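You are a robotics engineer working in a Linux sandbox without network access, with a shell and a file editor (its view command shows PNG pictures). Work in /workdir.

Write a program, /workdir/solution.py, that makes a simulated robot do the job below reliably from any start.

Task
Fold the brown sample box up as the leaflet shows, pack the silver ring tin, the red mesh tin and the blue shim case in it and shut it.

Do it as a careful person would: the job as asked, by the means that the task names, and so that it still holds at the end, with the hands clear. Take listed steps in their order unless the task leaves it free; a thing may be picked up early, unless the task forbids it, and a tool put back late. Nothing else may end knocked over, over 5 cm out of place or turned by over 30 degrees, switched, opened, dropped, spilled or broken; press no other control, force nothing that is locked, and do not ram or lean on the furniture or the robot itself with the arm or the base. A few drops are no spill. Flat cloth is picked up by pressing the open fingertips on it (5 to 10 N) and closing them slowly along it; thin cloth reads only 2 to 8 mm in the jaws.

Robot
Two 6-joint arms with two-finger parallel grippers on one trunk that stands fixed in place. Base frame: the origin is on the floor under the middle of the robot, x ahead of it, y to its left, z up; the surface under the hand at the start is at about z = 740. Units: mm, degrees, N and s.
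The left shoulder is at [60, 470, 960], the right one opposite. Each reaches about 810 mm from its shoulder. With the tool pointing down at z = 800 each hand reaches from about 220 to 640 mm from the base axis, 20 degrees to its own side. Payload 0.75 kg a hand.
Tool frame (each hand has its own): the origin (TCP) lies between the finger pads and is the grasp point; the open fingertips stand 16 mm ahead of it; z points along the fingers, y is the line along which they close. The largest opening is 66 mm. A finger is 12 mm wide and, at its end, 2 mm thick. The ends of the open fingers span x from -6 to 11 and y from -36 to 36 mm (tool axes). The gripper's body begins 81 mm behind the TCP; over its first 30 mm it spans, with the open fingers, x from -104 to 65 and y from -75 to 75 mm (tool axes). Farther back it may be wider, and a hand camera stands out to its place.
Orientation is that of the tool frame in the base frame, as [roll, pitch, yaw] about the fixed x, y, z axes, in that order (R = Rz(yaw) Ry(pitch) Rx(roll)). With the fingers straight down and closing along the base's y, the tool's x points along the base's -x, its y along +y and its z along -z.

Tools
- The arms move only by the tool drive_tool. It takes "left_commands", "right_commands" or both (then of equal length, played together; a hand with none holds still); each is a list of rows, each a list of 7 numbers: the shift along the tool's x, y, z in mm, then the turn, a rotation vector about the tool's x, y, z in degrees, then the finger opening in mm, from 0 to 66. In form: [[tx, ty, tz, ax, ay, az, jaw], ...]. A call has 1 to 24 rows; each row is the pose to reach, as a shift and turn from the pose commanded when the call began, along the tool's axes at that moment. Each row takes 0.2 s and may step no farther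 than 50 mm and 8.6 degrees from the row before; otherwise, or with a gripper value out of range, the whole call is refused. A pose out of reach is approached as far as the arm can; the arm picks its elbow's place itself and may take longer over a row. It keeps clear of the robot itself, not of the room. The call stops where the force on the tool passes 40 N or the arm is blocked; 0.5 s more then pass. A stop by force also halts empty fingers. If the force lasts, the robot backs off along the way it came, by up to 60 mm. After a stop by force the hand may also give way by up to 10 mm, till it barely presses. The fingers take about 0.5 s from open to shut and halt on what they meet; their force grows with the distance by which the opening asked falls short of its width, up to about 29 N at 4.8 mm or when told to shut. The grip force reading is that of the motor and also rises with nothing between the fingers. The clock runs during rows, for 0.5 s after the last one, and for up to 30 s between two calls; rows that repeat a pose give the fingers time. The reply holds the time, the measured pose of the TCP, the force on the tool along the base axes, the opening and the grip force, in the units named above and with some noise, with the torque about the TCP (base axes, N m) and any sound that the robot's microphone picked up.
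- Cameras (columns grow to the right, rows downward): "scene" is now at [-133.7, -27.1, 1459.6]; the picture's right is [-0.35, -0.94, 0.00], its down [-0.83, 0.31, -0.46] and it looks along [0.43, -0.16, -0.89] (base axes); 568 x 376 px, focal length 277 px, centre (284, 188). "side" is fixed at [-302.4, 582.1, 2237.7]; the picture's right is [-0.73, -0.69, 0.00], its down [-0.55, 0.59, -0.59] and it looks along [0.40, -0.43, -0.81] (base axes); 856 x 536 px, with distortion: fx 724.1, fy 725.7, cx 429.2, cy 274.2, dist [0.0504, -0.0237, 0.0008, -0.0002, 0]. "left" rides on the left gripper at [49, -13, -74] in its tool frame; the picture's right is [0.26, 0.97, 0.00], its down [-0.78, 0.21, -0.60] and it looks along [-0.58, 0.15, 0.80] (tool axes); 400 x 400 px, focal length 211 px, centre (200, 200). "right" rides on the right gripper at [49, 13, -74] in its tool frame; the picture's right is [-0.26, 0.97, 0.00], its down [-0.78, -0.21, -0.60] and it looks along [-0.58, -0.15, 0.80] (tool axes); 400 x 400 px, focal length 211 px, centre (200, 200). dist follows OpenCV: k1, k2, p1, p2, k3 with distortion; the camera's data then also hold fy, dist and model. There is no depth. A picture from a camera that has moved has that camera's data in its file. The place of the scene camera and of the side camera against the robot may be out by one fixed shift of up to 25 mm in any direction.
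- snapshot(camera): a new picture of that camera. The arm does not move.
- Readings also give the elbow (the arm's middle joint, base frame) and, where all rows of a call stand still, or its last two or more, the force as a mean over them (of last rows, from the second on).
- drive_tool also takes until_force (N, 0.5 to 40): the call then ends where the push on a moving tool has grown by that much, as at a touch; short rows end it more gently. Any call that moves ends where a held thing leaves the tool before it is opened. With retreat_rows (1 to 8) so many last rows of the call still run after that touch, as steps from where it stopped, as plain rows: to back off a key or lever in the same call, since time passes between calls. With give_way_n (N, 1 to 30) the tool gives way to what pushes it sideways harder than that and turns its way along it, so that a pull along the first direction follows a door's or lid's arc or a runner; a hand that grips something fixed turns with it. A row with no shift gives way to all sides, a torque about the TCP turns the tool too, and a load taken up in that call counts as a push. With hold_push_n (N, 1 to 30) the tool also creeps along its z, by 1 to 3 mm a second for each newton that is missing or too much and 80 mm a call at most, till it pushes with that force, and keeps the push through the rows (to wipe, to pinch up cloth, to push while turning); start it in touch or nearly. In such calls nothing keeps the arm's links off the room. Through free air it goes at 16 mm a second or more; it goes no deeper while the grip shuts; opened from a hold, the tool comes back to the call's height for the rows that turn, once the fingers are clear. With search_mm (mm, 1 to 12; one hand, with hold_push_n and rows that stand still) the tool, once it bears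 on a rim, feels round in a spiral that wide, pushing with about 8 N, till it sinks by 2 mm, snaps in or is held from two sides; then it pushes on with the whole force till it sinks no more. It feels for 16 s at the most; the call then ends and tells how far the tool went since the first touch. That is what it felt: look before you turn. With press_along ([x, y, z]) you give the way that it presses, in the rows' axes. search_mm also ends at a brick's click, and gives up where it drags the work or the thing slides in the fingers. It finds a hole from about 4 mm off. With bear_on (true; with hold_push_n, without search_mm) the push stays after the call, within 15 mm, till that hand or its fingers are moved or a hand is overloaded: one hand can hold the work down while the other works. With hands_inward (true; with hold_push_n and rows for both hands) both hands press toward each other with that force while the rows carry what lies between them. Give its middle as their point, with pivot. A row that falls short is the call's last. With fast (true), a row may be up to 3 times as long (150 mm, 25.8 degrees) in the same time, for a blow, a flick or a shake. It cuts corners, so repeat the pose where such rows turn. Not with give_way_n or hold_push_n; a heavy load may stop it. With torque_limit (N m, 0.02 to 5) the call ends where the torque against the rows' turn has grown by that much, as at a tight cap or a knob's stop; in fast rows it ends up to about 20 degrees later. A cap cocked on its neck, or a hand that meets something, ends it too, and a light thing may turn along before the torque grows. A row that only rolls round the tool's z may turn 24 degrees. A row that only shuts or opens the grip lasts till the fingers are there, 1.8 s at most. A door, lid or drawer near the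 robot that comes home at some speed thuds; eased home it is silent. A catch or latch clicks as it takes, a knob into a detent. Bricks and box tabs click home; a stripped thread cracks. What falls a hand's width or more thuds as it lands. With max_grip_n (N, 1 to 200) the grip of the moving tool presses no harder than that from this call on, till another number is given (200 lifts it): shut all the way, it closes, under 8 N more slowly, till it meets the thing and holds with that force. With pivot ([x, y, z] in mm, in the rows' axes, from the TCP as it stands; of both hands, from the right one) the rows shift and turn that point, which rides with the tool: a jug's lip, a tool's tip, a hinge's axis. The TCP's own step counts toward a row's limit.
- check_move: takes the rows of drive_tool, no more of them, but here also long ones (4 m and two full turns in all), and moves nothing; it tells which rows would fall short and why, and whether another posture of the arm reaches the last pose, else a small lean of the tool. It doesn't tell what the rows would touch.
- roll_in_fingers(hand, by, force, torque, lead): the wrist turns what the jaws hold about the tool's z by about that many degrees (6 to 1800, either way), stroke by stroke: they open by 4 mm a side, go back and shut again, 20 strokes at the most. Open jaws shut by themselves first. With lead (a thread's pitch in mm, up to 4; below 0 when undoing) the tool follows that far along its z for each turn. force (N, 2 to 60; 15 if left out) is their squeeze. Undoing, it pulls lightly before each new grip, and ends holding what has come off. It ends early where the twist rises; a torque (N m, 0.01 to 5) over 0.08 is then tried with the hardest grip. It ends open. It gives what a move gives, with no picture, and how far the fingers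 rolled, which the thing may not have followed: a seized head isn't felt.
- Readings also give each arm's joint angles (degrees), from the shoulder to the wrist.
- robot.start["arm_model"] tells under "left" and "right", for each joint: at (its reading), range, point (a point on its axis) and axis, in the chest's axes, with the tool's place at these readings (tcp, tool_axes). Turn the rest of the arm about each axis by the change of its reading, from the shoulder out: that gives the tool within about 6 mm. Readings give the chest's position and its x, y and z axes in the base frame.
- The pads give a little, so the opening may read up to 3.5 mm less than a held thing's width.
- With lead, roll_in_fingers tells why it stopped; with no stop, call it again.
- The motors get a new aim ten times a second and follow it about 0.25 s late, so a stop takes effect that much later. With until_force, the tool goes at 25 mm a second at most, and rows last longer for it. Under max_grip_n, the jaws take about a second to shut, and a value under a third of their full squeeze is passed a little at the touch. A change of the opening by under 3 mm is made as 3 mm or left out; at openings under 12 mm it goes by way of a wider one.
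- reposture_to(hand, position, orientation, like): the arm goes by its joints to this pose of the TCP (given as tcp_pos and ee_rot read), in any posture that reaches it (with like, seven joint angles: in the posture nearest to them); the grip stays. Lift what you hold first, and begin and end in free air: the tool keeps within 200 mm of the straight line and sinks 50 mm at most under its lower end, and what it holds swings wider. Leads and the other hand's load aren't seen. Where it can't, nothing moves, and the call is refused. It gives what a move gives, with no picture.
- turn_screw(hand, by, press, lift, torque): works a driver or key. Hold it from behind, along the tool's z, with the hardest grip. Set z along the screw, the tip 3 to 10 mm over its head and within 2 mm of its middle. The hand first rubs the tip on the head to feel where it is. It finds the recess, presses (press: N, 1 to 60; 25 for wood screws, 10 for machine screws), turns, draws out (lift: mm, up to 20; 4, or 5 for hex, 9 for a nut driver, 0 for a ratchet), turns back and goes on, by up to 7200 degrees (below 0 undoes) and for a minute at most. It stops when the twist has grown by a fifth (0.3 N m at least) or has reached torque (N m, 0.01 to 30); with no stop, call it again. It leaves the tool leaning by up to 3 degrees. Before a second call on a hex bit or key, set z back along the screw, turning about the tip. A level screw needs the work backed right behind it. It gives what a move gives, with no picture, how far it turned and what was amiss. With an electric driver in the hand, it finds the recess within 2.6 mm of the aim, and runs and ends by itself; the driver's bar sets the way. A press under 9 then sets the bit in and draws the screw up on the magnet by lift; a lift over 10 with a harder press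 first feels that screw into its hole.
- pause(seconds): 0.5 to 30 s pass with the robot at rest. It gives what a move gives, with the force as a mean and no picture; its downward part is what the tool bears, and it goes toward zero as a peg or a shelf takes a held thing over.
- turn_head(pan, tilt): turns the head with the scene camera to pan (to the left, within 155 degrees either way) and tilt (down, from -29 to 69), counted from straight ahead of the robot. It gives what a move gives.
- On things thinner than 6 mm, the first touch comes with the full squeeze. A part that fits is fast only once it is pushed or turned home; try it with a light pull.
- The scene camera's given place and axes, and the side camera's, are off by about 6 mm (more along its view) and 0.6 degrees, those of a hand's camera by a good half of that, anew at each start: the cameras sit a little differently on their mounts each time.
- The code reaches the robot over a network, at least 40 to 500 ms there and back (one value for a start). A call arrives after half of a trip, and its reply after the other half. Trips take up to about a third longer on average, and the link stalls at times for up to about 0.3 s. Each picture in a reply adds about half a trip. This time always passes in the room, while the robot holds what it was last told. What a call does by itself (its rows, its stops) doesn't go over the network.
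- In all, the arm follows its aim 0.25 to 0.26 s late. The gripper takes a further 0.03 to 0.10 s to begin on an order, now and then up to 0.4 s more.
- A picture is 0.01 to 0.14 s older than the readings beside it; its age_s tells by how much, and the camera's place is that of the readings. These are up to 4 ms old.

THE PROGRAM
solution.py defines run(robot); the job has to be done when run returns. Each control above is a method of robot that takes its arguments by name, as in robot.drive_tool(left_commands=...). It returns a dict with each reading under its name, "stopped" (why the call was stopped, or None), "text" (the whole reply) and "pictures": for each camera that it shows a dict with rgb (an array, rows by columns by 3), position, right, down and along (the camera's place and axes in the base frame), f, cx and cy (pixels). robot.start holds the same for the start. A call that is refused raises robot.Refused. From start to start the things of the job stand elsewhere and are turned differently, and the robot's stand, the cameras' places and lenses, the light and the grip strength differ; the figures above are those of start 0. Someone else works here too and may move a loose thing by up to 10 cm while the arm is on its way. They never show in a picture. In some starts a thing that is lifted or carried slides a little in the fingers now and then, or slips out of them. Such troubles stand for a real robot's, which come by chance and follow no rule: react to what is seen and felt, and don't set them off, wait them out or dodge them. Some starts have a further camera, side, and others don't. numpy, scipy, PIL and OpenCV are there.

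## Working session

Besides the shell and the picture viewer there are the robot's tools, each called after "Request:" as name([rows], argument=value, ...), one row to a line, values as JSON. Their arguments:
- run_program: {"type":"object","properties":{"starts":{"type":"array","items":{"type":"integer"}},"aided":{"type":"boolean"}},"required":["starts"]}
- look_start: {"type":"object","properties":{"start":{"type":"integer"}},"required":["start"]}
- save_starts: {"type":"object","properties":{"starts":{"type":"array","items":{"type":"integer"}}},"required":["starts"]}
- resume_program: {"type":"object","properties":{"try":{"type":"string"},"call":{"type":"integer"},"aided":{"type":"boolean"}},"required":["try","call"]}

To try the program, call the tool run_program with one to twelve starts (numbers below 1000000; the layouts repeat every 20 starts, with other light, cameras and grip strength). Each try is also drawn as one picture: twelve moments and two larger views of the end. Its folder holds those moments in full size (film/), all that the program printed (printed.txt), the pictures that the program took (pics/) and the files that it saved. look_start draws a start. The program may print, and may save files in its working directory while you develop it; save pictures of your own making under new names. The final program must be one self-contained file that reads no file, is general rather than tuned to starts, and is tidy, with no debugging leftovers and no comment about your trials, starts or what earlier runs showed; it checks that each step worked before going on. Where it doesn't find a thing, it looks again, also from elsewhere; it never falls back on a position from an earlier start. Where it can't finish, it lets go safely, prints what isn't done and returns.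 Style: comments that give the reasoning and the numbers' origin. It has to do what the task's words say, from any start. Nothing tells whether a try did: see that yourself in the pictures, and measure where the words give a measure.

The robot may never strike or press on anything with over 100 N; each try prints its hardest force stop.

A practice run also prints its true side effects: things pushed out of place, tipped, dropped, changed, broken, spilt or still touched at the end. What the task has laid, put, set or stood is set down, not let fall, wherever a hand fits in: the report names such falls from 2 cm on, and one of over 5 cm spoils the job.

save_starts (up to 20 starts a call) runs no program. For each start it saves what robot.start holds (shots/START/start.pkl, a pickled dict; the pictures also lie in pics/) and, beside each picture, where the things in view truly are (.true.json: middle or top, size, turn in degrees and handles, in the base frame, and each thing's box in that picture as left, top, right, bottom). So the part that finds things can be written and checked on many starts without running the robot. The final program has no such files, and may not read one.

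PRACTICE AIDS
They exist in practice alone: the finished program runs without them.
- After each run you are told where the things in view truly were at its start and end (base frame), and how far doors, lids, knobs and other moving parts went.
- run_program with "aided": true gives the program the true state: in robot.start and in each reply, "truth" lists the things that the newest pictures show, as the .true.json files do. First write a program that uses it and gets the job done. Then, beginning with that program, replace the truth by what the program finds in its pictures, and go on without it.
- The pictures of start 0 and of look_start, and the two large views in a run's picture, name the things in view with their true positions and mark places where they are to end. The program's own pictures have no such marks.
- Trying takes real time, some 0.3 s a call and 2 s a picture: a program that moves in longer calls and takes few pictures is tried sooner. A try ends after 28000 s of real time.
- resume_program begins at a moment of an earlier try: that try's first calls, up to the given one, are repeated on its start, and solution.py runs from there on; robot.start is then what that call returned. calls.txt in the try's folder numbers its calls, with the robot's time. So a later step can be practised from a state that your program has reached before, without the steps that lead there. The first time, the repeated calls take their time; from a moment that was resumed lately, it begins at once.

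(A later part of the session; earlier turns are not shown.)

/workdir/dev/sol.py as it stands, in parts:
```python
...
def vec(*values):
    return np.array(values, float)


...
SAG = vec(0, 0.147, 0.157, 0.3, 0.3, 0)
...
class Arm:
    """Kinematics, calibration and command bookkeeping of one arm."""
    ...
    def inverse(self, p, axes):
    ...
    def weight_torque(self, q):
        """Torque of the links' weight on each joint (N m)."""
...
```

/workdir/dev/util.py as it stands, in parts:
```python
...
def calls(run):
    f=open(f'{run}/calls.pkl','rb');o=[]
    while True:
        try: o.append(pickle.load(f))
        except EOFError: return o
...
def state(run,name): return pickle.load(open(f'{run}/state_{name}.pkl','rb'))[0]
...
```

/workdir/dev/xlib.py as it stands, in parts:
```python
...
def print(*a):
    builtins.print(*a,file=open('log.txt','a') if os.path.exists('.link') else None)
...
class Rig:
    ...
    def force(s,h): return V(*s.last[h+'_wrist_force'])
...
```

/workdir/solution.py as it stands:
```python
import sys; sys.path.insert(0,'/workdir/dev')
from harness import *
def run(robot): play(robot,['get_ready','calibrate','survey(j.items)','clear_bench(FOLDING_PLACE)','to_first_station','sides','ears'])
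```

```bash
cd /workdir; cat dev/xlib.py; for r in 008_start0 009_start0 010_start0 011_start0 012_start0; do echo == $r; ls runs/$r | head -20 | tr '\n' ' '; done
```

```text
import numpy as np, pickle, os, json, builtins
LOGF=[None]
def print(*a):
    builtins.print(*a,file=open('log.txt','a') if os.path.exists('.link') else None)
from scipy.spatial.transform import Rotation as Rot
np.set_printoptions(precision=1,suppress=True,linewidth=200)
def rpy(a): return Rot.from_euler('xyz',a,degrees=True).as_matrix()
def rot(ax,deg):
    v={'x':[1,0,0],'y':[0,1,0],'z':[0,0,1]}[ax] if isinstance(ax,str) else ax
    v=np.array(v,float)
    return Rot.from_rotvec(v/np.linalg.norm(v)*np.radians(deg)).as_matrix()
D=rpy([180,0,180])
def V(*a): return np.array(a,float)
class Rig:
    def __init__(s,robot,state=None):
        s.r=robot;s.last=robot.start;s.n=0;s.log=[]
        s.cmd={h:[V(*robot.start[h+'_tcp_pos']),rpy(robot.start[h+'_ee_rot']),66.] for h in('left','right')}
        if state: s.cmd,s.n=pickle.load(open(state,'rb'))
    def call(s,name,**kw):
        r=getattr(s.r,name)(**kw);s.n+=1
        if 'left_tcp_pos' in r: s.last=r
        return r
    def save(s):
        pickle.dump((s.cmd,s.n),open(f'state{s.n}.pkl','wb'));print('saved',s.n)
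    def pos(s,h): return V(*s.last[h+'_tcp_pos'])
    def ori(s,h): return rpy(s.last[h+'_ee_rot'])
    def force(s,h): return V(*s.last[h+'_wrist_force'])
    def expand(s,h,wps,step,ang):
        p0,R0,j0=s.cmd[h];out=[]
        for w in wps:
            p=p0 if w[0] is None else V(*w[0]);R=R0 if len(w)<2 or w[1] is None else w[1];j=j0 if len(w)<3 or w[2] is None else w[2]
            rv=Rot.from_matrix(R0.T@R).as_rotvec()
            n=int(max(np.linalg.norm(p-p0)/step,np.degrees(np.linalg.norm(rv))/ang))+1
            for k in range(1,n+1): out.append((p0+(p-p0)*k/n,R0@Rot.from_rotvec(rv*k/n).as_matrix(),j))
            p0,R0,j0=p,R,j
        return out
    def move(s,left=None,right=None,step=30,ang=8,**kw):
        P={h:s.expand(h,w,step,ang) for h,w in(('left',left),('right',right)) if w}
        n=max(map(len,P.values()))
        for h in P: P[h]+= [P[h][-1]]*(n-len(P[h]))
        for i in range(0,n,24):
            a={}
            for h in P:
                for p,R,j in P[h][i:i+24]:
                    q,d=ik(h,p,R)
                    assert d<592 and q[1]<68 and q[2]<176 and q[4]<124 and abs(q[5])<173,(h,p,q,d)
            for h in P:
                p0,R0,_=s.cmd[h]
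                a[h+'_commands']=[[float(x) for x in [*(R0.T@(p-p0)),*Rot.from_matrix(R0.T@R).as_rotvec(degrees=True),j]] for p,R,j in P[h][i:i+24]]
            r=s.call('drive_tool',**a,**kw)
            for h in P: s.cmd[h]=list(P[h][i:i+24][-1])
            extra=[l for l in r['text'].split('\n') if not l.startswith(('time_s','left_','right_','chest','head pan','left joints','right joints','truth'))]
            extra=[e[:110] for e in extra if not e.startswith('stops so')]
            if extra: print('  !!',s.n,extra)
            s.log.append((s.n,{h:list(v) for h,v in s.cmd.items()},{k:v for k,v in r.items() if k not in('text','pictures')}));pickle.dump(s.log,open('log.pkl','wb'))
            if r['stopped']:
                for h in P: s.cmd[h]=[s.pos(h),s.ori(h),s.cmd[h][2]]
                break
        return r
    def go(s,h,p=None,R=None,j=None,**kw): return s.move(**{h:[(p,R,j)]},**kw)
    def snap(s,c,tag=''):
        r=s.call('snapshot',camera=c)
        rec={k:v for k,v in {**s.last,**r}.items() if k not in('text',)};rec['cmd']={h:list(v) for h,v in s.cmd.items()};rec['tag']=tag;rec['cam']=c
        pickle.dump(rec,open(f'snap{s.n:03d}.pkl','wb'))
        s.last={**s.last,'truth':r.get('truth',[])}
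        return r
    def show(s,h,tag=''):
        print(f'[{s.n}] {tag} {h} cmd',s.cmd[h][0],'pos',s.pos(h),'err',s.pos(h)-s.cmd[h][0],'F',s.force(h),'jaw',s.last[h+'_opening'],s.last[h+'_grip_force'])
    def truth(s):
        return {t['name'].replace('brown sample box ',''):t for t in s.last.get('truth',[])}
    def angles(s,tag=''):
        T=s.truth();b=T.get('brown sample box')
        print(f'[{s.n}] {tag}',b and (b['centre'],b['yaw'],b['tilt']),{''.join(w[0] for w in n.split()) if n!='lid' else 'lid':t['now'] for n,t in T.items() if 'now' in t and abs(t['now'])>0.5})
SH={'left':V(60,470,960),'right':V(60,-470,960)}
def ik(h,p,R):
    """joint angles (unmirrored): yaw, shoulder, elbow, roll, pitch, roll ; wrist distance"""
    w=np.asarray(p)-199.8*R[:,2]-SH[h]
    az=np.arctan2(w[1],w[0]);r=np.hypot(w[0],w[1]);d=np.hypot(r,w[2]);A,B=305.9,300.
    dd=min(d,A+B-1e-6)
    el=np.arctan2(w[2],r);a=np.arccos((A*A+dd*dd-B*B)/(2*A*dd));b=np.arccos((B*B+dd*dd-A*A)/(2*B*dd))
    j2=90-np.degrees(el+a)-11.31;slope=np.degrees(b-el);j3=slope+90-j2
    F=rot('z',np.degrees(az))@rot('y',slope)
    z=F.T@R[:,2];j5=np.degrees(np.arccos(np.clip(z[0],-1,1)));j4=np.degrees(np.arctan2(z[1],-z[2]))
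    G=F@rot('x',j4)@rot('y',j5);x=G.T@R[:,0]
    j6=np.degrees(np.arctan2(x[1],-x[2]))
    return V(np.degrees(az),j2,j3,j4,j5,j6),d
def ray(c,px):
    px=np.asarray(px,float);x=(px[...,0]-c['cx'])/c['f'];y=(px[...,1]-c['cy'])/c.get('fy',c['f'])
    if c.get('dist') is not None:
        import cv2
        q=cv2.undistortPoints(np.stack([x,y],-1).reshape(-1,1,2),np.eye(3),np.array(c['dist'])).reshape(px.shape);x,y=q[...,0],q[...,1]
    return x[...,None]*V(*c['right'])+y[...,None]*V(*c['down'])+V(*c['along'])
def onz(c,px,z):
    d=ray(c,px);o=V(*c['position']);return o+d*((z-o[2])/d[...,2])[...,None]
def tri(obs):
    A=np.zeros((3,3));b=np.zeros(3)
    for c,px in obs:
        d=ray(c,px);d/=np.linalg.norm(d);M=np.eye(3)-np.outer(d,d);A+=M;b+=M@V(*c['position'])
    return np.linalg.solve(A,b)
def proj(c,P):
    P=np.asarray(P,float)-V(*c['position']);z=P@V(*c['along']);x=P@V(*c['right'])/z;y=P@V(*c['down'])/z
    if c.get('dist') is not None:
        k=c['dist'];r2=x*x+y*y;g=1+k[0]*r2+k[1]*r2*r2;x=x*g;y=y*g
    return np.stack([x*c['f']+c['cx'],y*c.get('fy',c['f'])+c['cy']],-1)

def fk(h,q):
    """pose, and each joint's (point, axis)"""
    R1=rot('z',q[0]);a=np.radians(q[1]+11.31);S=SH[h]
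    E=S+R1@V(305.9*np.sin(a),0,305.9*np.cos(a));F=R1@rot('y',q[1]+q[2]-90);Wr=E+300*F[:,0]
    F4=F@rot('x',q[3]);G=F4@rot('y',q[4]);z=G[:,0];x=G@rot('x',q[5])@V(0,0,-1)
    R=np.stack([x,np.cross(z,x),z],1)
    return Wr+199.8*z,R,[(S,V(0,0,1)),(S,R1[:,1]),(E,R1[:,1]),(Wr,F[:,0]),(Wr,F4[:,1]),(Wr,z)]
def jac(h,q,pt=None):
    p,R,js=fk(h,q);p=p if pt is None else pt
    return np.array([np.r_[np.cross(a,p-o)/1000,a] for o,a in js]).T
KP=V(43,265,227,78,37,10.4);FR=V(.24,.62,.46,.2,.08,.21)
def sag(h,q):
    p,R,js=fk(h,q);E=js[2][0];Wr=js[3][0];S=js[0][0];t=np.zeros(6)
    for c,m,k in [(S+.7*(E-S),.8,1),(E+.55*(Wr-E),.73,2),(Wr+120*R[:,2],.85,5)]:
        for j,(o,a) in enumerate(js[:k+1]): t[j]+=np.cross((c-o)/1000,[0,0,-9.81*m])@a
    return t*V(0,.147,.157,.3,.3,0)
class Rig2(Rig):
    """waypoints (p,R,jaw,F): p is where the tool point s.pt[h] is to be; F the force it is to exert"""
    def __init__(s,robot,state=None):
        super().__init__(robot);s.des={};s.dir={h:np.zeros(6) for h in SH};s.q={};s.pt={h:V(0,0,16) for h in SH}
        if state: s.cmd,s.n,s.des,s.dir,s.q,s.pt=pickle.load(open(state,'rb'))
    def save(s):
        pickle.dump((s.cmd,s.n,s.des,s.dir,s.q,s.pt),open(f'state{s.n}.pkl','wb'));print('saved',s.n)
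    def sync(s,h,p,R=D):
        s.call('reposture_to',hand=h,position=list(map(float,p)),orientation=list(Rot.from_matrix(R).as_euler('xyz',degrees=True)))
        s.cmd[h]=[V(*p),R,s.cmd[h][2]];s.q[h]=ik(h,p,R)[0];s.des[h]=[V(*p)+R@s.pt[h],R,s.cmd[h][2],V(0,0,0)]
    def point(s,h,pt):
        s.des[h][0]=s.des[h][0]+s.des[h][1]@(V(*pt)-s.pt[h]);s.pt[h]=V(*pt)
    def tip(s,h): return s.pos(h)+s.ori(h)@s.pt[h]
    def rows(s,h,wps,step,ang):
        out=[]
        for w in wps:
            p0,R0,j0,F0=s.des[h];w=list(w)+[None]*(4-len(w))
            p,R,j,F=[o if n is None else n for o,n in zip(s.des[h],w)];p=V(*p);F=V(*F)
            rv=Rot.from_matrix(R0.T@R).as_rotvec()
            n=int(max(np.linalg.norm(p-p0)/step,np.degrees(np.linalg.norm(rv))/ang,np.linalg.norm(F-F0)/4))+1
            for k in range(1,n+1):
                pk=p0+(p-p0)*k/n;Rk=R0@Rot.from_rotvec(rv*k/n).as_matrix();Fk=F0+(F-F0)*k/n
                q,d=ik(h,pk-Rk@s.pt[h],Rk)
                assert d<592 and q[1]<68 and q[2]<176 and 6<q[4]<124 and abs(q[5])<173,(h,pk,q,d)
                s.dir[h]=np.clip(s.dir[h]+(q-s.q[h])/.15,-1,1);s.q[h]=q
                qc=q-sag(h,q)+FR*s.dir[h]+np.degrees(jac(h,q,pk)[:3].T@Fk/KP)
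                out.append((*fk(h,qc)[:2],j))
            s.des[h]=[p,R,j,F]
        return out
    def expand(s,h,wps,step,ang): return s.rows(h,wps,step,min(ang,7))
    def go(s,h,p=None,R=None,j=None,F=None,**kw): return s.move(**{h:[(p,R,j,F)]},**kw)
    def show(s,h,tag=''):
        f=getattr(s,'loc',lambda p:p);r=getattr(s,'rloc',lambda p:p)
        print(f'[{s.n}] {tag} {h[0]} tip',f(s.tip(h)),'err',r(s.tip(h)-s.des[h][0]),'F',r(s.force(h)),'jaw',s.last[h+'_opening'],s.ang())
    def ang(s):
        T=s.truth();b=T.get('brown sample box')
        if not b: return ''
        return f"{b['centre']} {b['yaw']} {b['tilt']} "+' '.join((''.join(w[0] for w in n.split()) if n!='lid' else 'lid')+'=%.0f'%t['now'] for n,t in sorted(T.items()) if 'now' in t and abs(t['now'])>0.5)
    def touch(s,h,dz=2.5,lim=30):
        z0=s.des[h][0].copy();f0=None
        for k in range(1,int(lim/dz)):
            s.go(h,z0-V(0,0,dz*k));e=s.tip(h)[2]-s.des[h][0][2]
            f0=e if f0 is None else f0
            if e-f0>2.2: break
        z=s.tip(h)[2];s.des[h][0]=s.tip(h);print('touch',h,round(z,1));return z
== 008_start0
calls.txt film film.png log.pkl log.txt pics printed.txt solution.py == 009_start0
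calls.txt film film.png log.pkl log.txt pics printed.txt snap005.pkl snap019.pkl snap031.pkl snap039.pkl snap040.pkl solution.py state19.pkl state31.pkl == 010_start0
calls.txt film film.png log.pkl log.txt pics printed.txt snap032.pkl snap053.pkl snap054.pkl solution.py == 011_start0
calls.txt film film.png log.pkl log.txt pics printed.txt snap032.pkl snap051.pkl snap052.pkl solution.py state53.pkl == 012_start0
calls.txt film film.png log.pkl log.txt pics printed.txt snap054.pkl solution.py state94.pkl 
```

```bash
cd /workdir; for r in 010_start0 011_start0 012_start0; do echo == $r; cat runs/$r/solution.py; cut -c1-170 runs/$r/log.txt | head -42; done
```

```text
== 010_start0
import sys; sys.path.insert(0,'/workdir/dev')
from xlib import *
def run(robot):
    g=Rig2(robot,'/workdir/runs/009_start0/state31.pkl')
    B=rot('z',13.6);o=V(334,-138,740);W=lambda *p:o+B@V(*p);g.loc=lambda p:B.T@(p-o);g.rloc=lambda p:B.T@p
    g.snap('scene')
    zr=4.2;dv=6
    g.move(right=[(W(0,-120+z/2,zr+z),None,None,(0,0,0)) for z in (1,2,3,5,8,12,16,20)]);g.show('right')
    def arc(a,r=32): return W(0,-91.5+dv-r*np.cos(np.radians(a)),zr+r*np.sin(np.radians(a)))
    g.go('right',arc(30),step=3);g.show('right')
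    a0=30
    for a in (40,60,90,110,130,150):
        g.move(right=[(arc(b),) for b in range(a0,a+1,5)]);g.show('right',f'at {a}')
        a0=max(a-60,15)
        g.move(right=[(arc(b),) for b in range(a,a0-1,-5)]);g.show('right',f'back')
        g.call('pause',seconds=5);g.show('right','wait')
    g.snap('right');g.snap('scene')
    g.call('pause',seconds=30);g.show('right','wait')
    g.call('pause',seconds=30);g.show('right','wait')
[33]  r tip [   4.5 -127.3   20.7] err [  4.5 -17.3  -3.5] F [-0.2 -8.9 -7.7] jaw 65.9 [334.0, -137.0, 741.0] -77.0 0 rs=20
[34]  r tip [   4.8 -127.7   18.3] err [  4.8 -14.4  -1.9] F [-3.1 -8.2  3.3] jaw 65.9 [333.0, -137.0, 741.0] -77.0 0 rs=16
[35] at 40 r tip [   4.4 -126.2   21.9] err [  4.4 -16.2  -2.9] F [-1.5 -8.  -7.6] jaw 65.9 [333.0, -137.0, 741.0] -77.0 0 rs=22
[36] back r tip [   4.1 -128.7   12.2] err [  4.1 -12.3  -0.3] F [ 0.9 -5.6  5.2] jaw 65.9 [333.0, -136.0, 741.0] -77.0 0 rs=8
[37] wait r tip [   3.8 -128.8   11.6] err [  3.8 -12.4  -0.9] F [ 0.5 -5.3  3.3] jaw 65.9 [333.0, -136.0, 741.0] -77.0 0 rs=7
[38] at 60 r tip [   3.  -121.9   29. ] err [  3.  -20.4  -2.9] F [ -3.9 -11.3  -3.1] jaw 65.9 [333.0, -136.0, 741.0] -77.0 0 rs=33
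[39] back r tip [   3.9 -128.1   12.7] err [  3.9 -11.7   0.2] F [ 1.6 -6.8  5.6] jaw 65.9 [333.0, -136.0, 741.0] -77.0 0 rs=9
[40] wait r tip [   3.7 -128.2   12.1] err [  3.7 -11.8  -0.4] F [ 1.7 -5.6  5. ] jaw 65.9 [333.0, -136.0, 741.0] -77.0 0 rs=8
[41] at 90 r tip [   6.9 -111.3   39.1] err [  6.9 -25.8   2.9] F [-11.1 -18.1  11.7] jaw 65.9 [334.0, -134.0, 741.0] -76.0 0 rs=51
[42] back r tip [   8.2 -124.    21.9] err [  8.2 -10.8   1.7] F [ 4.5 -4.8  6.1] jaw 65.9 [334.0, -134.0, 741.0] -76.0 0 rs=21
[43] wait r tip [   7.4 -124.7   21.1] err [  7.4 -11.5   0.9] F [ 3.6 -4.6  4.7] jaw 65.9 [334.0, -134.0, 741.0] -76.0 0 rs=20
  !! 44 ['stopped in row 17 (right hand): the force on the tool passed its limit at 44 N (the readings are from after th']
[44] at 110 r tip [   9.5 -102.4   44.2] err [  9.5 -27.8   9.9] F [2.7 1.3 0.9] jaw 65.9 [335.0, -132.0, 741.0] -76.0 0 rs=28
[45] back r tip [   1.8 -107.4   32.6] err [ 1.8 -1.4  3.9] F [1.1 1.7 3.7] jaw 65.9 [335.0, -132.0, 742.0] -76.0 0 rs=28
[46] wait r tip [   0.7 -107.9   31.7] err [ 0.7 -1.8  3. ] F [0.8 0.  1.8] jaw 65.9 [335.0, -132.0, 742.0] -76.0 0 rs=28
[47] at 130 r tip [  3.4 -66.5  33.3] err [ 3.4 -1.6  4.6] F [-6.1 -3.1  3.1] jaw 65.9 [335.0, -132.0, 742.0] -76.0 0 rs=28
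[48] back r tip [  2.6 -97.2  39.3] err [ 2.6 -0.7  5.1] F [ 6.9  2.2 -2.3] jaw 65.9 [335.0, -132.0, 742.0] -76.0 0 rs=28
[49] wait r tip [  2.2 -97.7  39.3] err [ 2.2 -1.2  5.1] F [ 4.8  1.8 -1.7] jaw 65.9 [335.0, -132.0, 742.0] -76.0 0 rs=28
[50] at 150 r tip [  2.8 -60.2  24.7] err [ 2.8 -2.4  4.5] F [-5.6 -3.2  3.9] jaw 65.9 [335.0, -132.0, 742.0] -76.0 0 rs=28
[51] back r tip [  1.7 -87.9  41.1] err [ 1.7 -2.4  4.9] F [ 6.2  3.9 -5.1] jaw 65.9 [335.0, -132.0, 742.0] -76.0 0 rs=28
[52] wait r tip [  1.4 -88.3  41.3] err [ 1.4 -2.8  5.1] F [ 4.7  2.3 -2.5] jaw 65.9 [335.0, -132.0, 742.0] -76.0 0 rs=28
[55] wait r tip [  1.5 -89.3  42.8] err [ 1.5 -3.8  6.6] F [ 1.2  1.7 -1.4] jaw 65.9 [335.0, -132.0, 742.0] -76.0 0 rs=28
[56] wait r tip [  1.8 -89.7  43.8] err [ 1.8 -4.2  7.6] F [ 0.8  0.6 -1.6] jaw 65.9 [335.0, -132.0, 742.0] -76.0 0 rs=28
== 011_start0
import sys; sys.path.insert(0,'/workdir/dev')
from xlib import *
def run(robot):
    g=Rig2(robot,'/workdir/runs/009_start0/state31.pkl')
    B=rot('z',13.6);o=V(334,-137,740);W=lambda *p:o+B@V(*p);g.loc=lambda p:B.T@(p-o);g.rloc=lambda p:B.T@p
    g.snap('scene')
    zr=4.2;dv=6
    def arc(a,r=30): return W(0,-91.5+dv-r*np.cos(np.radians(a)),zr+r*np.sin(np.radians(a)))
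    def rad(a,f): return B@V(0,f*np.cos(np.radians(a)),-f*np.sin(np.radians(a)))
    g.move(right=[(arc(a,43),None,None,rad(a-10,4)) for a in range(0,51,5)]);g.show('right')
    g.go('right',arc(45,56),F=(0,0,0),step=8);g.show('right')
    g.move(right=[(W(0,-140,zr+5),),(W(0,-115,zr+5),)],step=8);g.show('right')
    a0=15
    for a in (60,80,100,120,140):
        g.move(right=[(arc(b),) for b in range(a0,a+1,5)]);g.show('right',f'at {a}')
        a0=max(a-65,15)
        g.move(right=[(arc(b),) for b in range(a,a0-1,-5)]);g.show('right',f'back')
        g.call('pause',seconds=5);g.show('right','wait')
    g.snap('right');g.snap('scene')
    g.call('pause',seconds=30);g.show('right','wait');g.save()
[33]  r tip [  -2.7 -118.7   35. ] err [-2.7 -5.6 -2.2] F [-2.9 -8.2 -3.9] jaw 65.9 [333.0, -137.0, 741.0] -77.0 0 rs=43
[34]  r tip [  -0.8 -125.9   43.9] err [-0.8 -0.8  0.1] F [ 4.8  1.3 -3.9] jaw 65.9 [333.0, -137.0, 741.0] -77.0 0 rs=17
[35]  r tip [   1.4 -121.7    7.3] err [ 1.4 -6.7 -1.9] F [-6.  -5.6  3.6] jaw 65.9 [333.0, -137.0, 741.0] -77.0 0 rs=22
[36] at 60 r tip [  -0.4 -108.9   26.3] err [-0.4 -8.4 -3.9] F [-1.3 -4.1 -8. ] jaw 65.9 [333.0, -137.0, 742.0] -77.0 0 rs=53
[37] back r tip [  -1.  -116.6   11.4] err [-1.  -2.1 -0.6] F [ 2.2 -0.5  3.1] jaw 65.9 [333.0, -137.0, 741.0] -77.0 0 rs=32
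[38] wait r tip [  -1.7 -116.7   10.6] err [-1.7 -2.2 -1.4] F [ 0.4 -0.8  2.6] jaw 65.9 [333.0, -137.0, 741.0] -77.0 0 rs=31
[39] at 80 r tip [  -1.9 -101.    28.9] err [ -1.9 -10.3  -4.8] F [-3.2 -6.8 -6.3] jaw 65.9 [334.0, -136.0, 741.0] -77.0 0 rs=66
[40] back r tip [  -1.6 -114.7   11.7] err [-1.6 -0.2 -0.3] F [2.1 1.  3.4] jaw 65.9 [334.0, -136.0, 741.0] -77.0 0 rs=34
[41] wait r tip [  -2.2 -115.1   11.1] err [-2.2 -0.6 -0.9] F [0.9 0.7 3.4] jaw 65.9 [334.0, -136.0, 741.0] -77.0 0 rs=34
[42] at 100 r tip [ -0.2 -88.5  32. ] err [-0.2 -8.2 -1.8] F [-9.4 -7.7  3.8] jaw 65.9 [334.0, -136.0, 741.0] -76.0 0 rs=93
[43] back r tip [  -0.5 -109.2   22. ] err [-0.5  0.9  0.6] F [1.2 0.3 3.6] jaw 65.9 [334.0, -136.0, 741.0] -76.0 0 rs=49
[44] wait r tip [  -1.6 -109.6   20.9] err [-1.6  0.5 -0.5] F [ 1.4 -0.   2.2] jaw 65.9 [334.0, -136.0, 741.0] -76.0 0 rs=48
[45] at 120 r tip [  2.  -77.4  29.4] err [ 2.  -6.9 -0.8] F [-7.3 -6.3  4.8] jaw 65.9 [334.0, -136.0, 741.0] -76.0 0 rs=117
[46] back r tip [  -0.7 -102.8   28.6] err [-0.7 -0.  -0.1] F [0.6 1.  2.4] jaw 65.9 [334.0, -136.0, 741.0] -76.0 0 rs=63
[47] wait r tip [  -1.4 -103.1   27.9] err [-1.4 -0.4 -0.8] F [0.5 0.5 2.4] jaw 65.9 [334.0, -136.0, 741.0] -76.0 0 rs=62
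[48] at 140 r tip [  3.3 -69.5  25.2] err [ 3.3 -7.   1.7] F [-9.4 -8.2  9.1] jaw 65.9 [334.0, -136.0, 741.0] -76.0 0 rbe=-2 rfe=-2 rs=136
[49] back r tip [  0.4 -93.7  33.9] err [ 0.4 -0.4  0.8] F [ 5.   2.  -4.4] jaw 65.9 [334.0, -136.0, 741.0] -76.0 0 rbe=-1 rfe=-1 rs=84
[50] wait r tip [  0.1 -94.6  33.8] err [ 0.1 -1.3  0.7] F [ 3.4  1.7 -2.3] jaw 65.9 [334.0, -136.0, 741.0] -76.0 0 rbe=-1 rfe=-1 rs=82
[53] wait r tip [ -0.6 -95.5  35.2] err [-0.6 -2.3  2.1] F [ 0.6 -0.  -0.9] jaw 65.9 [334.0, -136.0, 741.0] -76.0 0 rbe=-1 rfe=-1 rs=81
saved 53
== 012_start0
import sys; sys.path.insert(0,'/workdir/dev')
from xlib import *
def run(robot):
    g=Rig2(robot,'/workdir/runs/011_start0/state53.pkl')
    B=rot('z',13.6);o=V(334,-136,740);W=lambda *p:o+B@V(*p);g.loc=lambda p:B.T@(p-o);g.rloc=lambda p:B.T@p
    g.snap('scene')
    zr=4.2;dv=6
    def arc(a,r=30): return W(0,-91.5+dv-r*np.cos(np.radians(a)),zr+r*np.sin(np.radians(a)))
    def back(a):
        g.move(right=[(arc(b),) for b in range(a,29,-10)]);g.show('right',f'back')
        g.call('pause',seconds=3);print(g.ang())
        g.call('pause',seconds=20);print(g.ang())
    back(70)
    for a,t in ((140,0),(140,10),(140,30),(160,0),(160,10),(175,10),(175,30)):
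        g.move(right=[(arc(b),) for b in range(30,a+1,5)]);g.show('right',f'at {a} {t}')
        if t: g.call('pause',seconds=t);g.show('right','held')
        back(a)
    g.save()
[55] back r tip [  -0.8 -111.6   18.9] err [-0.8 -0.1 -0.3] F [1.6 1.4 3.8] jaw 65.9 [334.0, -136.0, 741.0] -76.0 0 rbe=-1 rfe=-1 rs=72
[334.0, -136.0, 741.0] -76.0 0 rbe=-1 rfe=-1 rs=72
[334.0, -137.0, 741.0] -76.0 0 rbe=-1 rfe=-1 rs=72
[58] at 140 0 r tip [  0.5 -68.5  25.4] err [ 0.5 -6.   2. ] F [-10.3  -8.8  11.2] jaw 65.9 [334.0, -137.0, 741.0] -76.0 0 rbe=-7 rfe=-7 rs=139
[59] back r tip [  -1.2 -110.7   18.5] err [-1.2  0.8 -0.7] F [1.5 0.4 3.9] jaw 65.9 [334.0, -136.0, 741.0] -76.0 0 rbe=-1 rfe=-1 rs=76
[334.0, -137.0, 741.0] -76.0 0 rbe=-1 rfe=-1 rs=76
[334.0, -137.0, 741.0] -76.0 0 rbe=-1 rfe=-1 rs=76
[62] at 140 10 r tip [  1.6 -69.1  25.7] err [ 1.6 -6.6  2.2] F [-9.  -9.6 10.7] jaw 65.9 [334.0, -137.0, 741.0] -76.0 0 rbe=-5 rfe=-5 rs=138
[63] held r tip [  2.4 -67.8  24.8] err [ 2.4 -5.2  1.3] F [-6.6 -6.7  7.5] jaw 65.9 [334.0, -136.0, 741.0] -76.0 0 rbe=-12 rfe=-12 rs=140
[64] back r tip [  -0.7 -111.6   19.3] err [-0.7 -0.1  0.1] F [0.3 0.4 3.1] jaw 65.9 [334.0, -136.0, 741.0] -76.0 0 rbe=-1 rfe=-1 rs=84
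[334.0, -136.0, 741.0] -76.0 0 rbe=-1 rfe=-1 rs=84
[334.0, -136.0, 741.0] -76.0 0 rbe=-1 rfe=-1 rs=84
[67] at 140 30 r tip [  1.7 -68.3  25.5] err [ 1.7 -5.8  2. ] F [-7.8 -9.5 10.8] jaw 65.9 [334.0, -136.0, 741.0] -76.0 0 rbe=-7 rfe=-7 rs=139
[68] held r tip [  3.4 -66.4  23.9] err [ 3.4 -3.9  0.5] F [-4.5 -7.1  8.3] jaw 65.9 [335.0, -135.0, 741.0] -76.0 0 rbe=-19 rfe=-19 rs=143
[69] back r tip [  -0.3 -111.2   19.4] err [-0.3  0.3  0.2] F [1.7 0.8 2.7] jaw 65.9 [335.0, -135.0, 741.0] -76.0 0 rbe=-7 rfe=-7 rs=85
[335.0, -135.0, 741.0] -76.0 0 rbe=-7 rfe=-7 rs=85
[335.0, -136.0, 741.0] -76.0 0 rbe=-7 rfe=-7 rs=85
[73] at 160 0 r tip [  1.3 -64.8  21.4] err [ 1.3 -7.5  6.9] F [-14.9 -13.4  23.4] jaw 65.8 [335.0, -136.0, 741.0] -76.0 0 rbe=-33 rfe=-34 rs=149
[74] back r tip [  -0.5 -110.3   18.7] err [-0.5  1.2 -0.5] F [2.  1.1 2.6] jaw 65.9 [335.0, -136.0, 741.0] -76.0 0 rbe=-26 rfe=-26 rs=88
[335.0, -136.0, 741.0] -76.0 0 rbe=-26 rfe=-26 rs=88
[335.0, -136.0, 741.0] -76.0 0 rbe=-26 rfe=-26 rs=88
[78] at 160 10 r tip [  2.5 -63.4  19.5] err [ 2.5 -6.   5. ] F [-8.7 -8.1 15.2] jaw 65.8 [335.0, -136.0, 741.0] -76.0 0 rbe=-53 rfe=-53 rs=154
[79] held r tip [  3.  -61.9  17.4] err [ 3.  -4.6  2.9] F [-6.7 -7.7 10.7] jaw 65.9 [335.0, -135.0, 741.0] -75.0 0 rbe=-71 rfe=-71 rs=158
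[80] back r tip [  -0.4 -110.4   19.4] err [-0.4  1.1  0.2] F [1.6 0.5 3.6] jaw 65.9 [335.0, -135.0, 741.0] -75.0 0 rbe=-40 rfe=-40 rs=95
[335.0, -135.0, 741.0] -75.0 0 rbe=-40 rfe=-40 rs=95
[335.0, -136.0, 741.0] -75.0 0 rbe=-40 rfe=-40 rs=95
[84] at 175 10 r tip [  1.4 -61.3  16. ] err [ 1.4 -5.7  9.2] F [-15.6 -14.1  27.9] jaw 65.9 [335.0, -135.0, 741.0] -75.0 0 rbe=-79 rfe=-79 rs=161
[85] held r tip [  3.  -60.4  16. ] err [ 3.  -4.8  9.2] F [-14.  -12.8  24.6] jaw 65.7 [336.0, -134.0, 741.0] -75.0 0 rbe=-79 rfe=-79 rs=161
[86] back r tip [  -0.9 -109.6   21. ] err [-0.9  0.5 -0.4] F [1.8 1.3 3.2] jaw 65.9 [336.0, -134.0, 741.0] -75.0 0 rbe=-45 rfe=-45 rs=96
[336.0, -135.0, 741.0] -75.0 0 rbe=-45 rfe=-45 rs=96
[336.0, -135.0, 741.0] -75.0 0 rbe=-45 rfe=-45 rs=96
[90] at 175 30 r tip [  1.6 -62.3  15.5] err [ 1.6 -6.6  8.7] F [-15.8 -14.8  27.4] jaw 65.9 [336.0, -135.0, 741.0] -75.0 0 rbe=-79 rfe=-79 rs=161
[91] held r tip [  5.2 -60.8  15.6] err [ 5.2 -5.2  8.8] F [-10.4 -11.6  22.7] jaw 65.7 [338.0, -133.0, 741.0] -74.0 0 rbe=-79 rfe=-79 rs=161
[92] back r tip [  -0.5 -109.9   21.2] err [-0.5  0.2 -0.2] F [1.4 0.8 2.3] jaw 65.9 [338.0, -133.0, 741.0] -74.0 0 rbe=-45 rfe=-45 rs=97
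[338.0, -133.0, 741.0] -74.0 0 rbe=-45 rfe=-45 rs=97
[338.0, -133.0, 741.0] -74.0 0 rbe=-45 rfe=-45 rs=97
saved 94
```

```bash
cd /workdir; cat runs/009_start0/solution.py; cut -c1-170 runs/009_start0/log.txt | head -50; python3 - <<'E'
import sys;sys.path.insert(0,'dev')
from util import *
C=calls('runs/014_start0')
j=state('runs/014_start0','to_first_station')
for n,name,arms,r,T in C:
    if 116<=n<=123:
        print(n,name,[round(x,1) for x in r['right_tcp_pos']],r['right_wrist_force'],r['left_wrist_force'],arms[1][4].p,arms[1][4].force,arms[1][3][0])
E
```

```text
import sys; sys.path.insert(0,'/workdir/dev')
from xlib import *
def run(robot):
    g=Rig2(robot)
    B=rot('z',13.6);o=V(336,-141,740);W=lambda *p:o+B@V(*p);g.loc=lambda p:B.T@(p-o);g.rloc=lambda p:B.T@p
    g.sync('left',[330,40,960]);g.sync('right',[370,-280,960])
    g.point('right',(0,-33,16))
    RL=rot('z',-65)@rot('y',-35)@D
    RR=B@rot('x',30)@D
    g.move(left=[(W(0,40,100),RL,0)],right=[(W(0,-155,100),RR,66)])
    g.move(left=[(W(0,40,16),)],right=[(W(0,-155,16),)]);g.snap('scene')
    g.show('left');g.show('right')
    zl=g.touch('left');g.go('left',F=(0,0,-18));g.show('left')
    zr=g.touch('right')-740;g.go('right',W(0,-155,zr),F=(0,0,-1));g.show('right');g.snap('right');g.save()
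    for v in range(-150,-119,3):
        g.go('right',W(0,v,zr));g.show('right',v)
    g.snap('right');g.save()
    for z in (1,2,3,5,8,12,16):
        g.go('right',W(0,-120+z/2,zr+z),F=(0,0,0));g.show('right',z)
    g.snap('right');g.snap('scene')
[5]  l tip [-1.2 39.5 19.5] err [-1.2 -0.5  3.5] F [-1.6  5.1  2.9] jaw 0.0 [336.0, -141.0, 741.0] -76.0 0 
[5]  r tip [  -0.1 -154.8   15.3] err [-0.1  0.2 -0.7] F [1.6 1.1 3.4] jaw 65.9 [336.0, -141.0, 741.0] -76.0 0 
touch left 747.8
[12]  l tip [-1.6 41.4  7.4] err [-1.   4.9 -0.4] F [ 0.3 -4.5 10.7] jaw 0.0 [335.0, -139.0, 741.0] -77.0 0 
touch right 744.3
[18]  r tip [  -2.1 -155.6    4.1] err [-2.1 -0.6 -0.2] F [2.9 0.2 1.9] jaw 65.5 [334.0, -139.0, 741.0] -77.0 0 
saved 19
[20] -150 r tip [  -1.9 -155.8    4.1] err [-1.9 -5.8 -0.1] F [-1.6 -5.5  7. ] jaw 65.9 [334.0, -139.0, 741.0] -77.0 0 
[21] -147 r tip [  -1.9 -155.7    4.2] err [-1.9 -8.7 -0.1] F [-5.3 -9.2 10.9] jaw 65.9 [334.0, -139.0, 741.0] -77.0 0 
[22] -144 r tip [  -1.3 -155.1    4.2] err [ -1.3 -11.1  -0.1] F [-10.6 -10.3  12.7] jaw 65.9 [334.0, -139.0, 741.0] -77.0 0 
[23] -141 r tip [   0.3 -152.7    4.3] err [  0.3 -11.7   0. ] F [-10.3  -9.   12.5] jaw 65.9 [334.0, -139.0, 741.0] -77.0 0 
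[24] -138 r tip [   1.7 -149.9    4.3] err [  1.7 -11.9   0. ] F [-7.9 -9.6 12.7] jaw 65.9 [334.0, -138.0, 741.0] -77.0 0 
[25] -135 r tip [   1.8 -149.6    4.1] err [  1.8 -14.6  -0.2] F [ -8.  -10.2  11.9] jaw 65.9 [334.0, -138.0, 741.0] -77.0 0 
[26] -132 r tip [   2.3 -149.2    4.1] err [  2.3 -17.2  -0.2] F [ -7.9 -12.7  15.4] jaw 65.9 [334.0, -138.0, 741.0] -77.0 0 
[27] -129 r tip [   2.7 -148.1    4. ] err [  2.7 -19.1  -0.3] F [ -8.9 -12.8  14.2] jaw 65.9 [334.0, -138.0, 741.0] -77.0 0 
[28] -126 r tip [   3.8 -140.7    4.2] err [  3.8 -14.7  -0.1] F [-6.2 -9.9 10.2] jaw 65.9 [334.0, -138.0, 741.0] -77.0 0 
[29] -123 r tip [   1.9 -130.2    4.4] err [ 1.9 -7.2  0.1] F [-6.6 -5.2  5.8] jaw 65.9 [334.0, -138.0, 741.0] -77.0 0 
[30] -120 r tip [   2.3 -128.6    4.3] err [ 2.3 -8.6  0. ] F [-7.6 -8.   6.8] jaw 65.9 [334.0, -138.0, 741.0] -77.0 0 
saved 31
[32] 1 r tip [   3.4 -128.2    4.3] err [ 3.4 -8.7 -1. ] F [-1.9 -4.7 -3. ] jaw 65.9 [334.0, -138.0, 741.0] -77.0 0 
[33] 2 r tip [   3.4 -127.6    6. ] err [ 3.4 -8.6 -0.3] F [-0.7 -5.1 -5.9] jaw 65.9 [334.0, -138.0, 741.0] -77.0 0 
[34] 3 r tip [   3.3 -127.6    6.2] err [ 3.3 -9.1 -1.1] F [ 0.6 -5.6 -5.5] jaw 65.9 [334.0, -138.0, 741.0] -77.0 0 
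[35] 5 r tip [   3.5 -127.2    8. ] err [ 3.5 -9.7 -1.3] F [ 1.4 -5.5 -7.1] jaw 65.9 [334.0, -138.0, 741.0] -76.0 0 rs=3
[36] 8 r tip [   3.6 -126.9   11. ] err [  3.6 -10.9  -1.2] F [ 1.4 -6.2 -7. ] jaw 65.9 [334.0, -138.0, 741.0] -76.0 0 rs=7
[37] 12 r tip [   3.5 -126.2   14.4] err [  3.5 -12.2  -1.9] F [ 1.1 -6.2 -8.4] jaw 65.9 [334.0, -138.0, 741.0] -76.0 0 rs=11
[38] 16 r tip [   3.4 -125.2   17.3] err [  3.4 -13.2  -3. ] F [ 1.  -7.3 -8.9] jaw 65.9 [334.0, -137.0, 742.0] -76.0 0 rs=15
116 drive_tool [406.7, -182.8, 773.2] [-2.2, -1.1, 3.1] [0.8, 0.1, 15.6] [ 409.41 -182.47  769.86] [0. 0. 0.] [ 411.74 -181.58  778.04]
117 drive_tool [409.4, -180.9, 774.8] [-6.5, -2.4, 3.3] [0.6, -1.5, 15.2] [ 409.41 -182.47  769.86] [0. 0. 0.] [ 417.32 -178.29  781.62]
118 drive_tool [406.5, -182.1, 773.6] [-0.4, 0.5, 1.9] [1.1, -0.2, 17.1] [ 409.41 -182.47  769.86] [0. 0. 0.] [ 409.6  -182.1   776.93]
119 drive_tool [409.6, -180.6, 774.9] [-6.3, -2.8, 3.5] [0.7, -1.5, 15.6] [ 409.41 -182.47  769.86] [0. 0. 0.] [ 417.42 -178.82  780.98]
120 drive_tool [410.0, -180.5, 765.4] [-5.3, -4.3, 9.1] [1.7, -1.9, 14.9] [ 409.41 -182.47  757.86] [0. 0. 0.] [ 417.59 -178.44  769.07]
121 drive_tool [397.7, -154.8, 795.3] [-0.9, -1.6, -5.6] [0.2, -1.7, 16.2] [ 408.46 -163.74  793.9 ] [-0.15  3.06 -2.57] [ 405.65 -147.58  813.62]
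122 pause [398.8, -153.9, 796.8] [-0.1, -0.7, -4.1] [1.1, -1.0, 16.1] [ 408.46 -163.74  793.9 ] [-0.15  3.06 -2.57] [ 405.65 -147.58  813.62]
123 drive_tool [408.6, -185.0, 802.5] [7.3, 4.8, -4.6] [0.1, -0.8, 16.2] [ 409.57 -185.71  798.9 ] [0. 0. 0.] [ 412.59 -184.16  815.69]
```

```bash
cd /workdir; cat > dev/t8.py <<'E'
from util import *
run=sys.argv[1];a,b=map(int,sys.argv[2:4]);k=int(sys.argv[4])
C=calls(run);arm=Arm(('left','right')[k]);last=None
for n,name,arms,r,T in C:
    if a<=n<=b and arm.name+'_tcp_pos' in r:
        q,going,trim,cmd,aim=arms[k]
        read=arm.inverse(vec(*r[arm.name+'_tcp_pos']),Rotation.from_euler('xyz',r[arm.name+'_ee_rot'],degrees=True).as_matrix())
        c=arm.inverse(*cmd)
        if last is None or np.abs(c-last).max()>1e-6: print(n,'err',read-q,'go',going.round(1),'trim',trim,'read-cmd-sag',read-c-SAG*arm.weight_torque(q),'F',aim.force.round())
        last=c
E
python3 dev/t8.py runs/014_start0 84 144 1
```

```text
84 err [ 0.25 -0.73  0.39 -0.12  0.2   0.39] go [ 1.  -1.   1.  -0.4  1.   1. ] trim [0. 0. 0. 0. 0. 0.] read-cmd-sag [ 0.01 -0.11 -0.07 -0.09  0.12  0.18] F [0. 0. 0.]
89 err [-0.01 -0.25  0.22  0.16 -0.04  0.15] go [-1.   1.   1.   1.  -1.   0.6] trim [0. 0. 0. 0. 0. 0.] read-cmd-sag [ 0.23 -0.87 -0.24  0.06  0.04  0.02] F [0. 0. 0.]
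91 err [ 0.01 -0.07  0.23  0.06  0.07  0.19] go [-1.   1.   0.9  1.  -1.   0.6] trim [0. 0. 0. 0. 0. 0.] read-cmd-sag [ 0.25 -1.27 -0.53 -0.01 -0.27  0.1 ] F [ 0.  0. -5.]
92 err [-0.02 -0.03  0.18  0.03 -0.36  0.1 ] go [ 1.  1. -1. -1.  1.  1.] trim [0. 0. 0. 0. 0. 0.] read-cmd-sag [-0.47 -1.23  0.37  0.13 -0.23 -0.14] F [ 1.  1. -5.]
93 err [ 0.03  0.18  0.09 -0.14 -0.07  0.2 ] go [ 1.  -1.  -1.  -0.9  1.   0.7] trim [0. 0. 0. 0. 0. 0.] read-cmd-sag [-0.21  0.8   0.55 -0.06 -0.15  0.05] F [0. 0. 0.]
95 err [ 0.05  0.   -0.17  0.04 -0.21  0.19] go [ 1.  -1.  -1.   0.7  1.  -1. ] trim [0. 0. 0. 0. 0. 0.] read-cmd-sag [-0.19  0.62  0.29 -0.04 -0.29  0.4 ] F [0. 0. 0.]
96 err [-0.11  0.26 -0.42  0.04  0.23  0.09] go [ 1. -1. -1.  1.  1. -1.] trim [0. 0. 0. 0. 0. 0.] read-cmd-sag [-0.35  0.88  0.04 -0.06  0.15  0.3 ] F [0. 0. 0.]
99 err [ 0.35  0.12 -0.18 -0.14 -0.17  0.18] go [-1. -1.  1.  1. -1.  1.] trim [0. 0. 0. 0. 0. 0.] read-cmd-sag [ 0.59  0.74 -0.64 -0.24 -0.09 -0.03] F [0. 0. 0.]
103 err [ 0.11 -0.38  0.25 -0.07 -0.04  0.24] go [ 1.   1.   1.   1.  -1.   0.8] trim [0. 0. 0. 0. 0. 0.] read-cmd-sag [-0.13 -1.   -0.21 -0.17  0.04  0.06] F [0. 0. 0.]
104 err [ 0.11 -0.2   0.44  0.05 -0.01  0.25] go [ 1.   1.   0.8  1.  -1.   0.8] trim [0. 0. 0. 0. 0. 0.] read-cmd-sag [-0.13 -1.5  -0.35 -0.   -0.35  0.12] F [ 0.  0. -5.]
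105 err [-0.05  0.03  0.16  0.05 -0.56  0.2 ] go [ 0.9  1.   0.1  1.  -0.6  0.7] trim [0. 0. 0. 0. 0. 0.] read-cmd-sag [ 0.91 -1.19 -0.19  0.17 -0.45 -0.02] F [ 2. -0. -5.]
106 err [ 0.01  0.25  0.07 -0.02 -0.19  0.28] go [ 0.9 -1.  -1.   0.9  1.   0.8] trim [0. 0. 0. 0. 0. 0.] read-cmd-sag [-0.2   0.87  0.53 -0.11 -0.27  0.11] F [0. 0. 0.]
108 err [-0.04  0.12 -0.39 -0.08  0.18  0.22] go [ 1.  -1.  -1.   0.3  1.  -1. ] trim [0. 0. 0. 0. 0. 0.] read-cmd-sag [-0.28  0.74  0.07 -0.11  0.1   0.43] F [0. 0. 0.]
109 err [ 0.01  0.27 -0.52 -0.13  0.21  0.21] go [ 1.  -1.  -1.   0.2  1.  -1. ] trim [0. 0. 0. 0. 0. 0.] read-cmd-sag [-0.23  0.89 -0.06 -0.15  0.13  0.42] F [0. 0. 0.]
114 err [ 0.1   0.43  0.28 -0.09 -0.44  0.1 ] go [-1.   0.3  1.   0.2 -1.  -1. ] trim [0. 0. 0. 0. 0. 0.] read-cmd-sag [ 0.34  0.22 -0.18 -0.12 -0.36  0.31] F [0. 0. 0.]
116 err [ 0.05 -0.05  0.13 -0.66  0.02  0.57] go [-1.   1.   0.5  1.  -1.  -1. ] trim [0. 0. 0. 0. 0. 0.] read-cmd-sag [ 0.29 -0.67 -0.09 -0.76  0.1   0.78] F [0. 0. 0.]
117 err [-0.   -0.03 -0.1   0.26 -0.13 -0.28] go [-1.  1. -1.  1. -1. -1.] trim [-0.05  0.05 -0.13  0.66 -0.02 -0.57] read-cmd-sag [ 0.29 -0.7   0.49 -0.5  -0.03  0.5 ] F [0. 0. 0.]
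118 err [-0.05 -0.02  0.22  0.2   0.19  0.01] go [-1.  1.  1. -1.  1.  1.] trim [-0.05  0.08 -0.03  0.4   0.11 -0.29] read-cmd-sag [ 0.23 -0.72 -0.21 -0.1  -0.01  0.09] F [0. 0. 0.]
119 err [-0.06  0.09 -0.32  0.19  0.2  -0.21] go [-1.  1. -1. -1. -1.  1.] trim [ 0.01  0.1  -0.25  0.2  -0.07 -0.3 ] read-cmd-sag [ 0.17 -0.63  0.39  0.09  0.35 -0.12] F [0. 0. 0.]
120 err [-0.14 -0.24 -0.29  0.05  0.48 -0.17] go [-1.  1. -1.  1. -1. -1.] trim [ 0.01  0.08 -0.21  0.17 -0.06 -0.25] read-cmd-sag [ 0.09 -0.95  0.38 -0.22  0.62  0.29] F [0. 0. 0.]
121 err [ 1.51  0.38 -0.17 -0.17  0.21  0.45] go [ 1. -1. -1. -1.  1.  1.] trim [ 0.    0.04 -0.09  0.08 -0.03 -0.11] read-cmd-sag [-0.21  0.77  0.37 -0.28  0.11  0.34] F [-0.  3. -3.]
123 err [-0.03  0.13 -0.1   0.17 -0.1  -0.32] go [-1. -1.  1.  1.  1. -1.] trim [ 0.    0.03 -0.07  0.05 -0.02 -0.08] read-cmd-sag [ 0.2   0.72 -0.49  0.01 -0.16 -0.03] F [0. 0. 0.]
124 err [ 0.05 -0.13  0.04 -0.1  -0.14 -0.06] go [ 1.   1.   0.2 -1.  -1.  -1. ] trim [ 0.  0. -0.  0. -0. -0.] read-cmd-sag [-0.19 -0.75 -0.07 -0.   -0.06  0.16] F [0. 0. 0.]
126 err [-0.1  -0.1   0.03 -0.53  0.23  0.41] go [-1.   1.   0.5  1.  -1.  -1. ] trim [ 0.  0. -0.  0. -0. -0.] read-cmd-sag [ 0.14 -0.72 -0.19 -0.63  0.31  0.62] F [0. 0. 0.]
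127 err [-0.09  0.03  0.05  0.7  -0.37 -0.68] go [ 1.   1.   0.5  1.  -1.  -1. ] trim [ 0.1   0.1  -0.03  0.53 -0.23 -0.41] read-cmd-sag [-0.43 -0.69 -0.14  0.07 -0.06 -0.07] F [0. 0. 0.]
128 err [-0.01  0.03  0.13  0.11 -0.07 -0.23] go [ 1.   1.   0.5 -1.   1.   1. ] trim [ 0.19  0.07 -0.08 -0.17  0.14  0.28] read-cmd-sag [-0.43 -0.66 -0.01  0.38 -0.29 -0.72] F [0. 0. 0.]
129 err [ 0.05  0.01 -0.31 -0.73  0.34  0.94] go [ 1.  1. -1. -1.  1.  1.] trim [ 0.19  0.04 -0.21 -0.28  0.21  0.51] read-cmd-sag [-0.38 -0.65  0.35 -0.35  0.05  0.22] F [0. 0. 0.]
130 err [ 0.09 -0.35 -0.33 -0.32  0.05  0.54] go [ 1.  1. -1.  1. -1. -1.] trim [ 0.16  0.03 -0.17 -0.23  0.17  0.42] read-cmd-sag [-0.31 -1.    0.3  -0.19 -0.04  0.33] F [0. 0. 0.]
131 err [ 1.37  0.42 -0.01  0.61  0.12 -0.41] go [ 1. -1. -1. -1.  1.  1.] trim [ 0.07  0.02 -0.08 -0.1   0.08  0.19] read-cmd-sag [-0.41  0.82  0.51  0.68 -0.08 -0.82] F [-0.  3. -3.]
133 err [ 0.16 -0.03  0.08 -0.13 -0.03  0.08] go [-1. -1.  1.  1.  1. -1.] trim [ 0.05  0.01 -0.05 -0.07  0.06  0.14] read-cmd-sag [ 0.34  0.58 -0.33 -0.16 -0.17  0.15] F [0. 0. 0.]
134 err [-0.07 -0.02  0.06  0.07 -0.15 -0.14] go [ 1.   1.   0.2 -1.  -1.  -1. ] trim [ 0.  0. -0. -0.  0.  0.] read-cmd-sag [-0.31 -0.64 -0.05  0.17 -0.07  0.07] F [0. 0. 0.]
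136 err [ 0.03 -0.08  0.45 -0.15  0.08 -0.12] go [-1.   1.   0.5  1.  -1.  -1. ] trim [ 0.  0. -0. -0.  0.  0.] read-cmd-sag [ 0.27 -0.7   0.24 -0.25  0.16  0.09] F [0. 0. 0.]
137 err [-0.03  0.1  -0.5  -0.12 -0.06  0.43] go [-1.  1. -1.  1. -1.  1.] trim [-0.03  0.08 -0.45  0.15 -0.08  0.12] read-cmd-sag [ 0.24 -0.6   0.42 -0.36  0.1   0.09] F [0. 0. 0.]
138 err [-0.03 -0.02  0.21  0.34 -0.15 -0.28] go [-1. -1.  1.  1. -1. -1.] trim [ 0.   -0.02  0.04  0.26 -0.02 -0.3 ] read-cmd-sag [ 0.21  0.62 -0.29 -0.02 -0.04  0.24] F [0. 0. 0.]
139 err [-0.2  -0.57  0.36 -0.2   0.78  0.28] go [-1.   1.  -0.2  1.  -1.  -1. ] trim [ 0.   -0.02  0.03  0.22 -0.02 -0.25] read-cmd-sag [ 0.04 -1.17  0.4  -0.52  0.88  0.74] F [0. 0. 0.]
140 err [ 1.43  0.31  0.24  0.62 -0.14 -0.63] go [ 1. -1. -1. -1.  1.  1.] trim [ 0.   -0.01  0.02  0.1  -0.01 -0.11] read-cmd-sag [-0.28  0.74  0.66  0.48 -0.25 -0.73] F [-0.  3. -3.]
142 err [ 0.14 -0.11  0.11 -0.09 -0.23  0.25] go [-1. -1.  1.  1.  1. -1.] trim [ 0.   -0.01  0.01  0.07 -0.01 -0.08] read-cmd-sag [ 0.38  0.52 -0.36 -0.26 -0.3   0.55] F [0. 0. 0.]
143 err [-0.01 -0.01  0.22 -0.15 -0.21 -0.1 ] go [ 1.   1.   0.2 -1.  -1.  -1. ] trim [ 0. -0.  0.  0. -0. -0.] read-cmd-sag [-0.25 -0.63  0.11 -0.05 -0.13  0.11] F [0. 0. 0.]
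```

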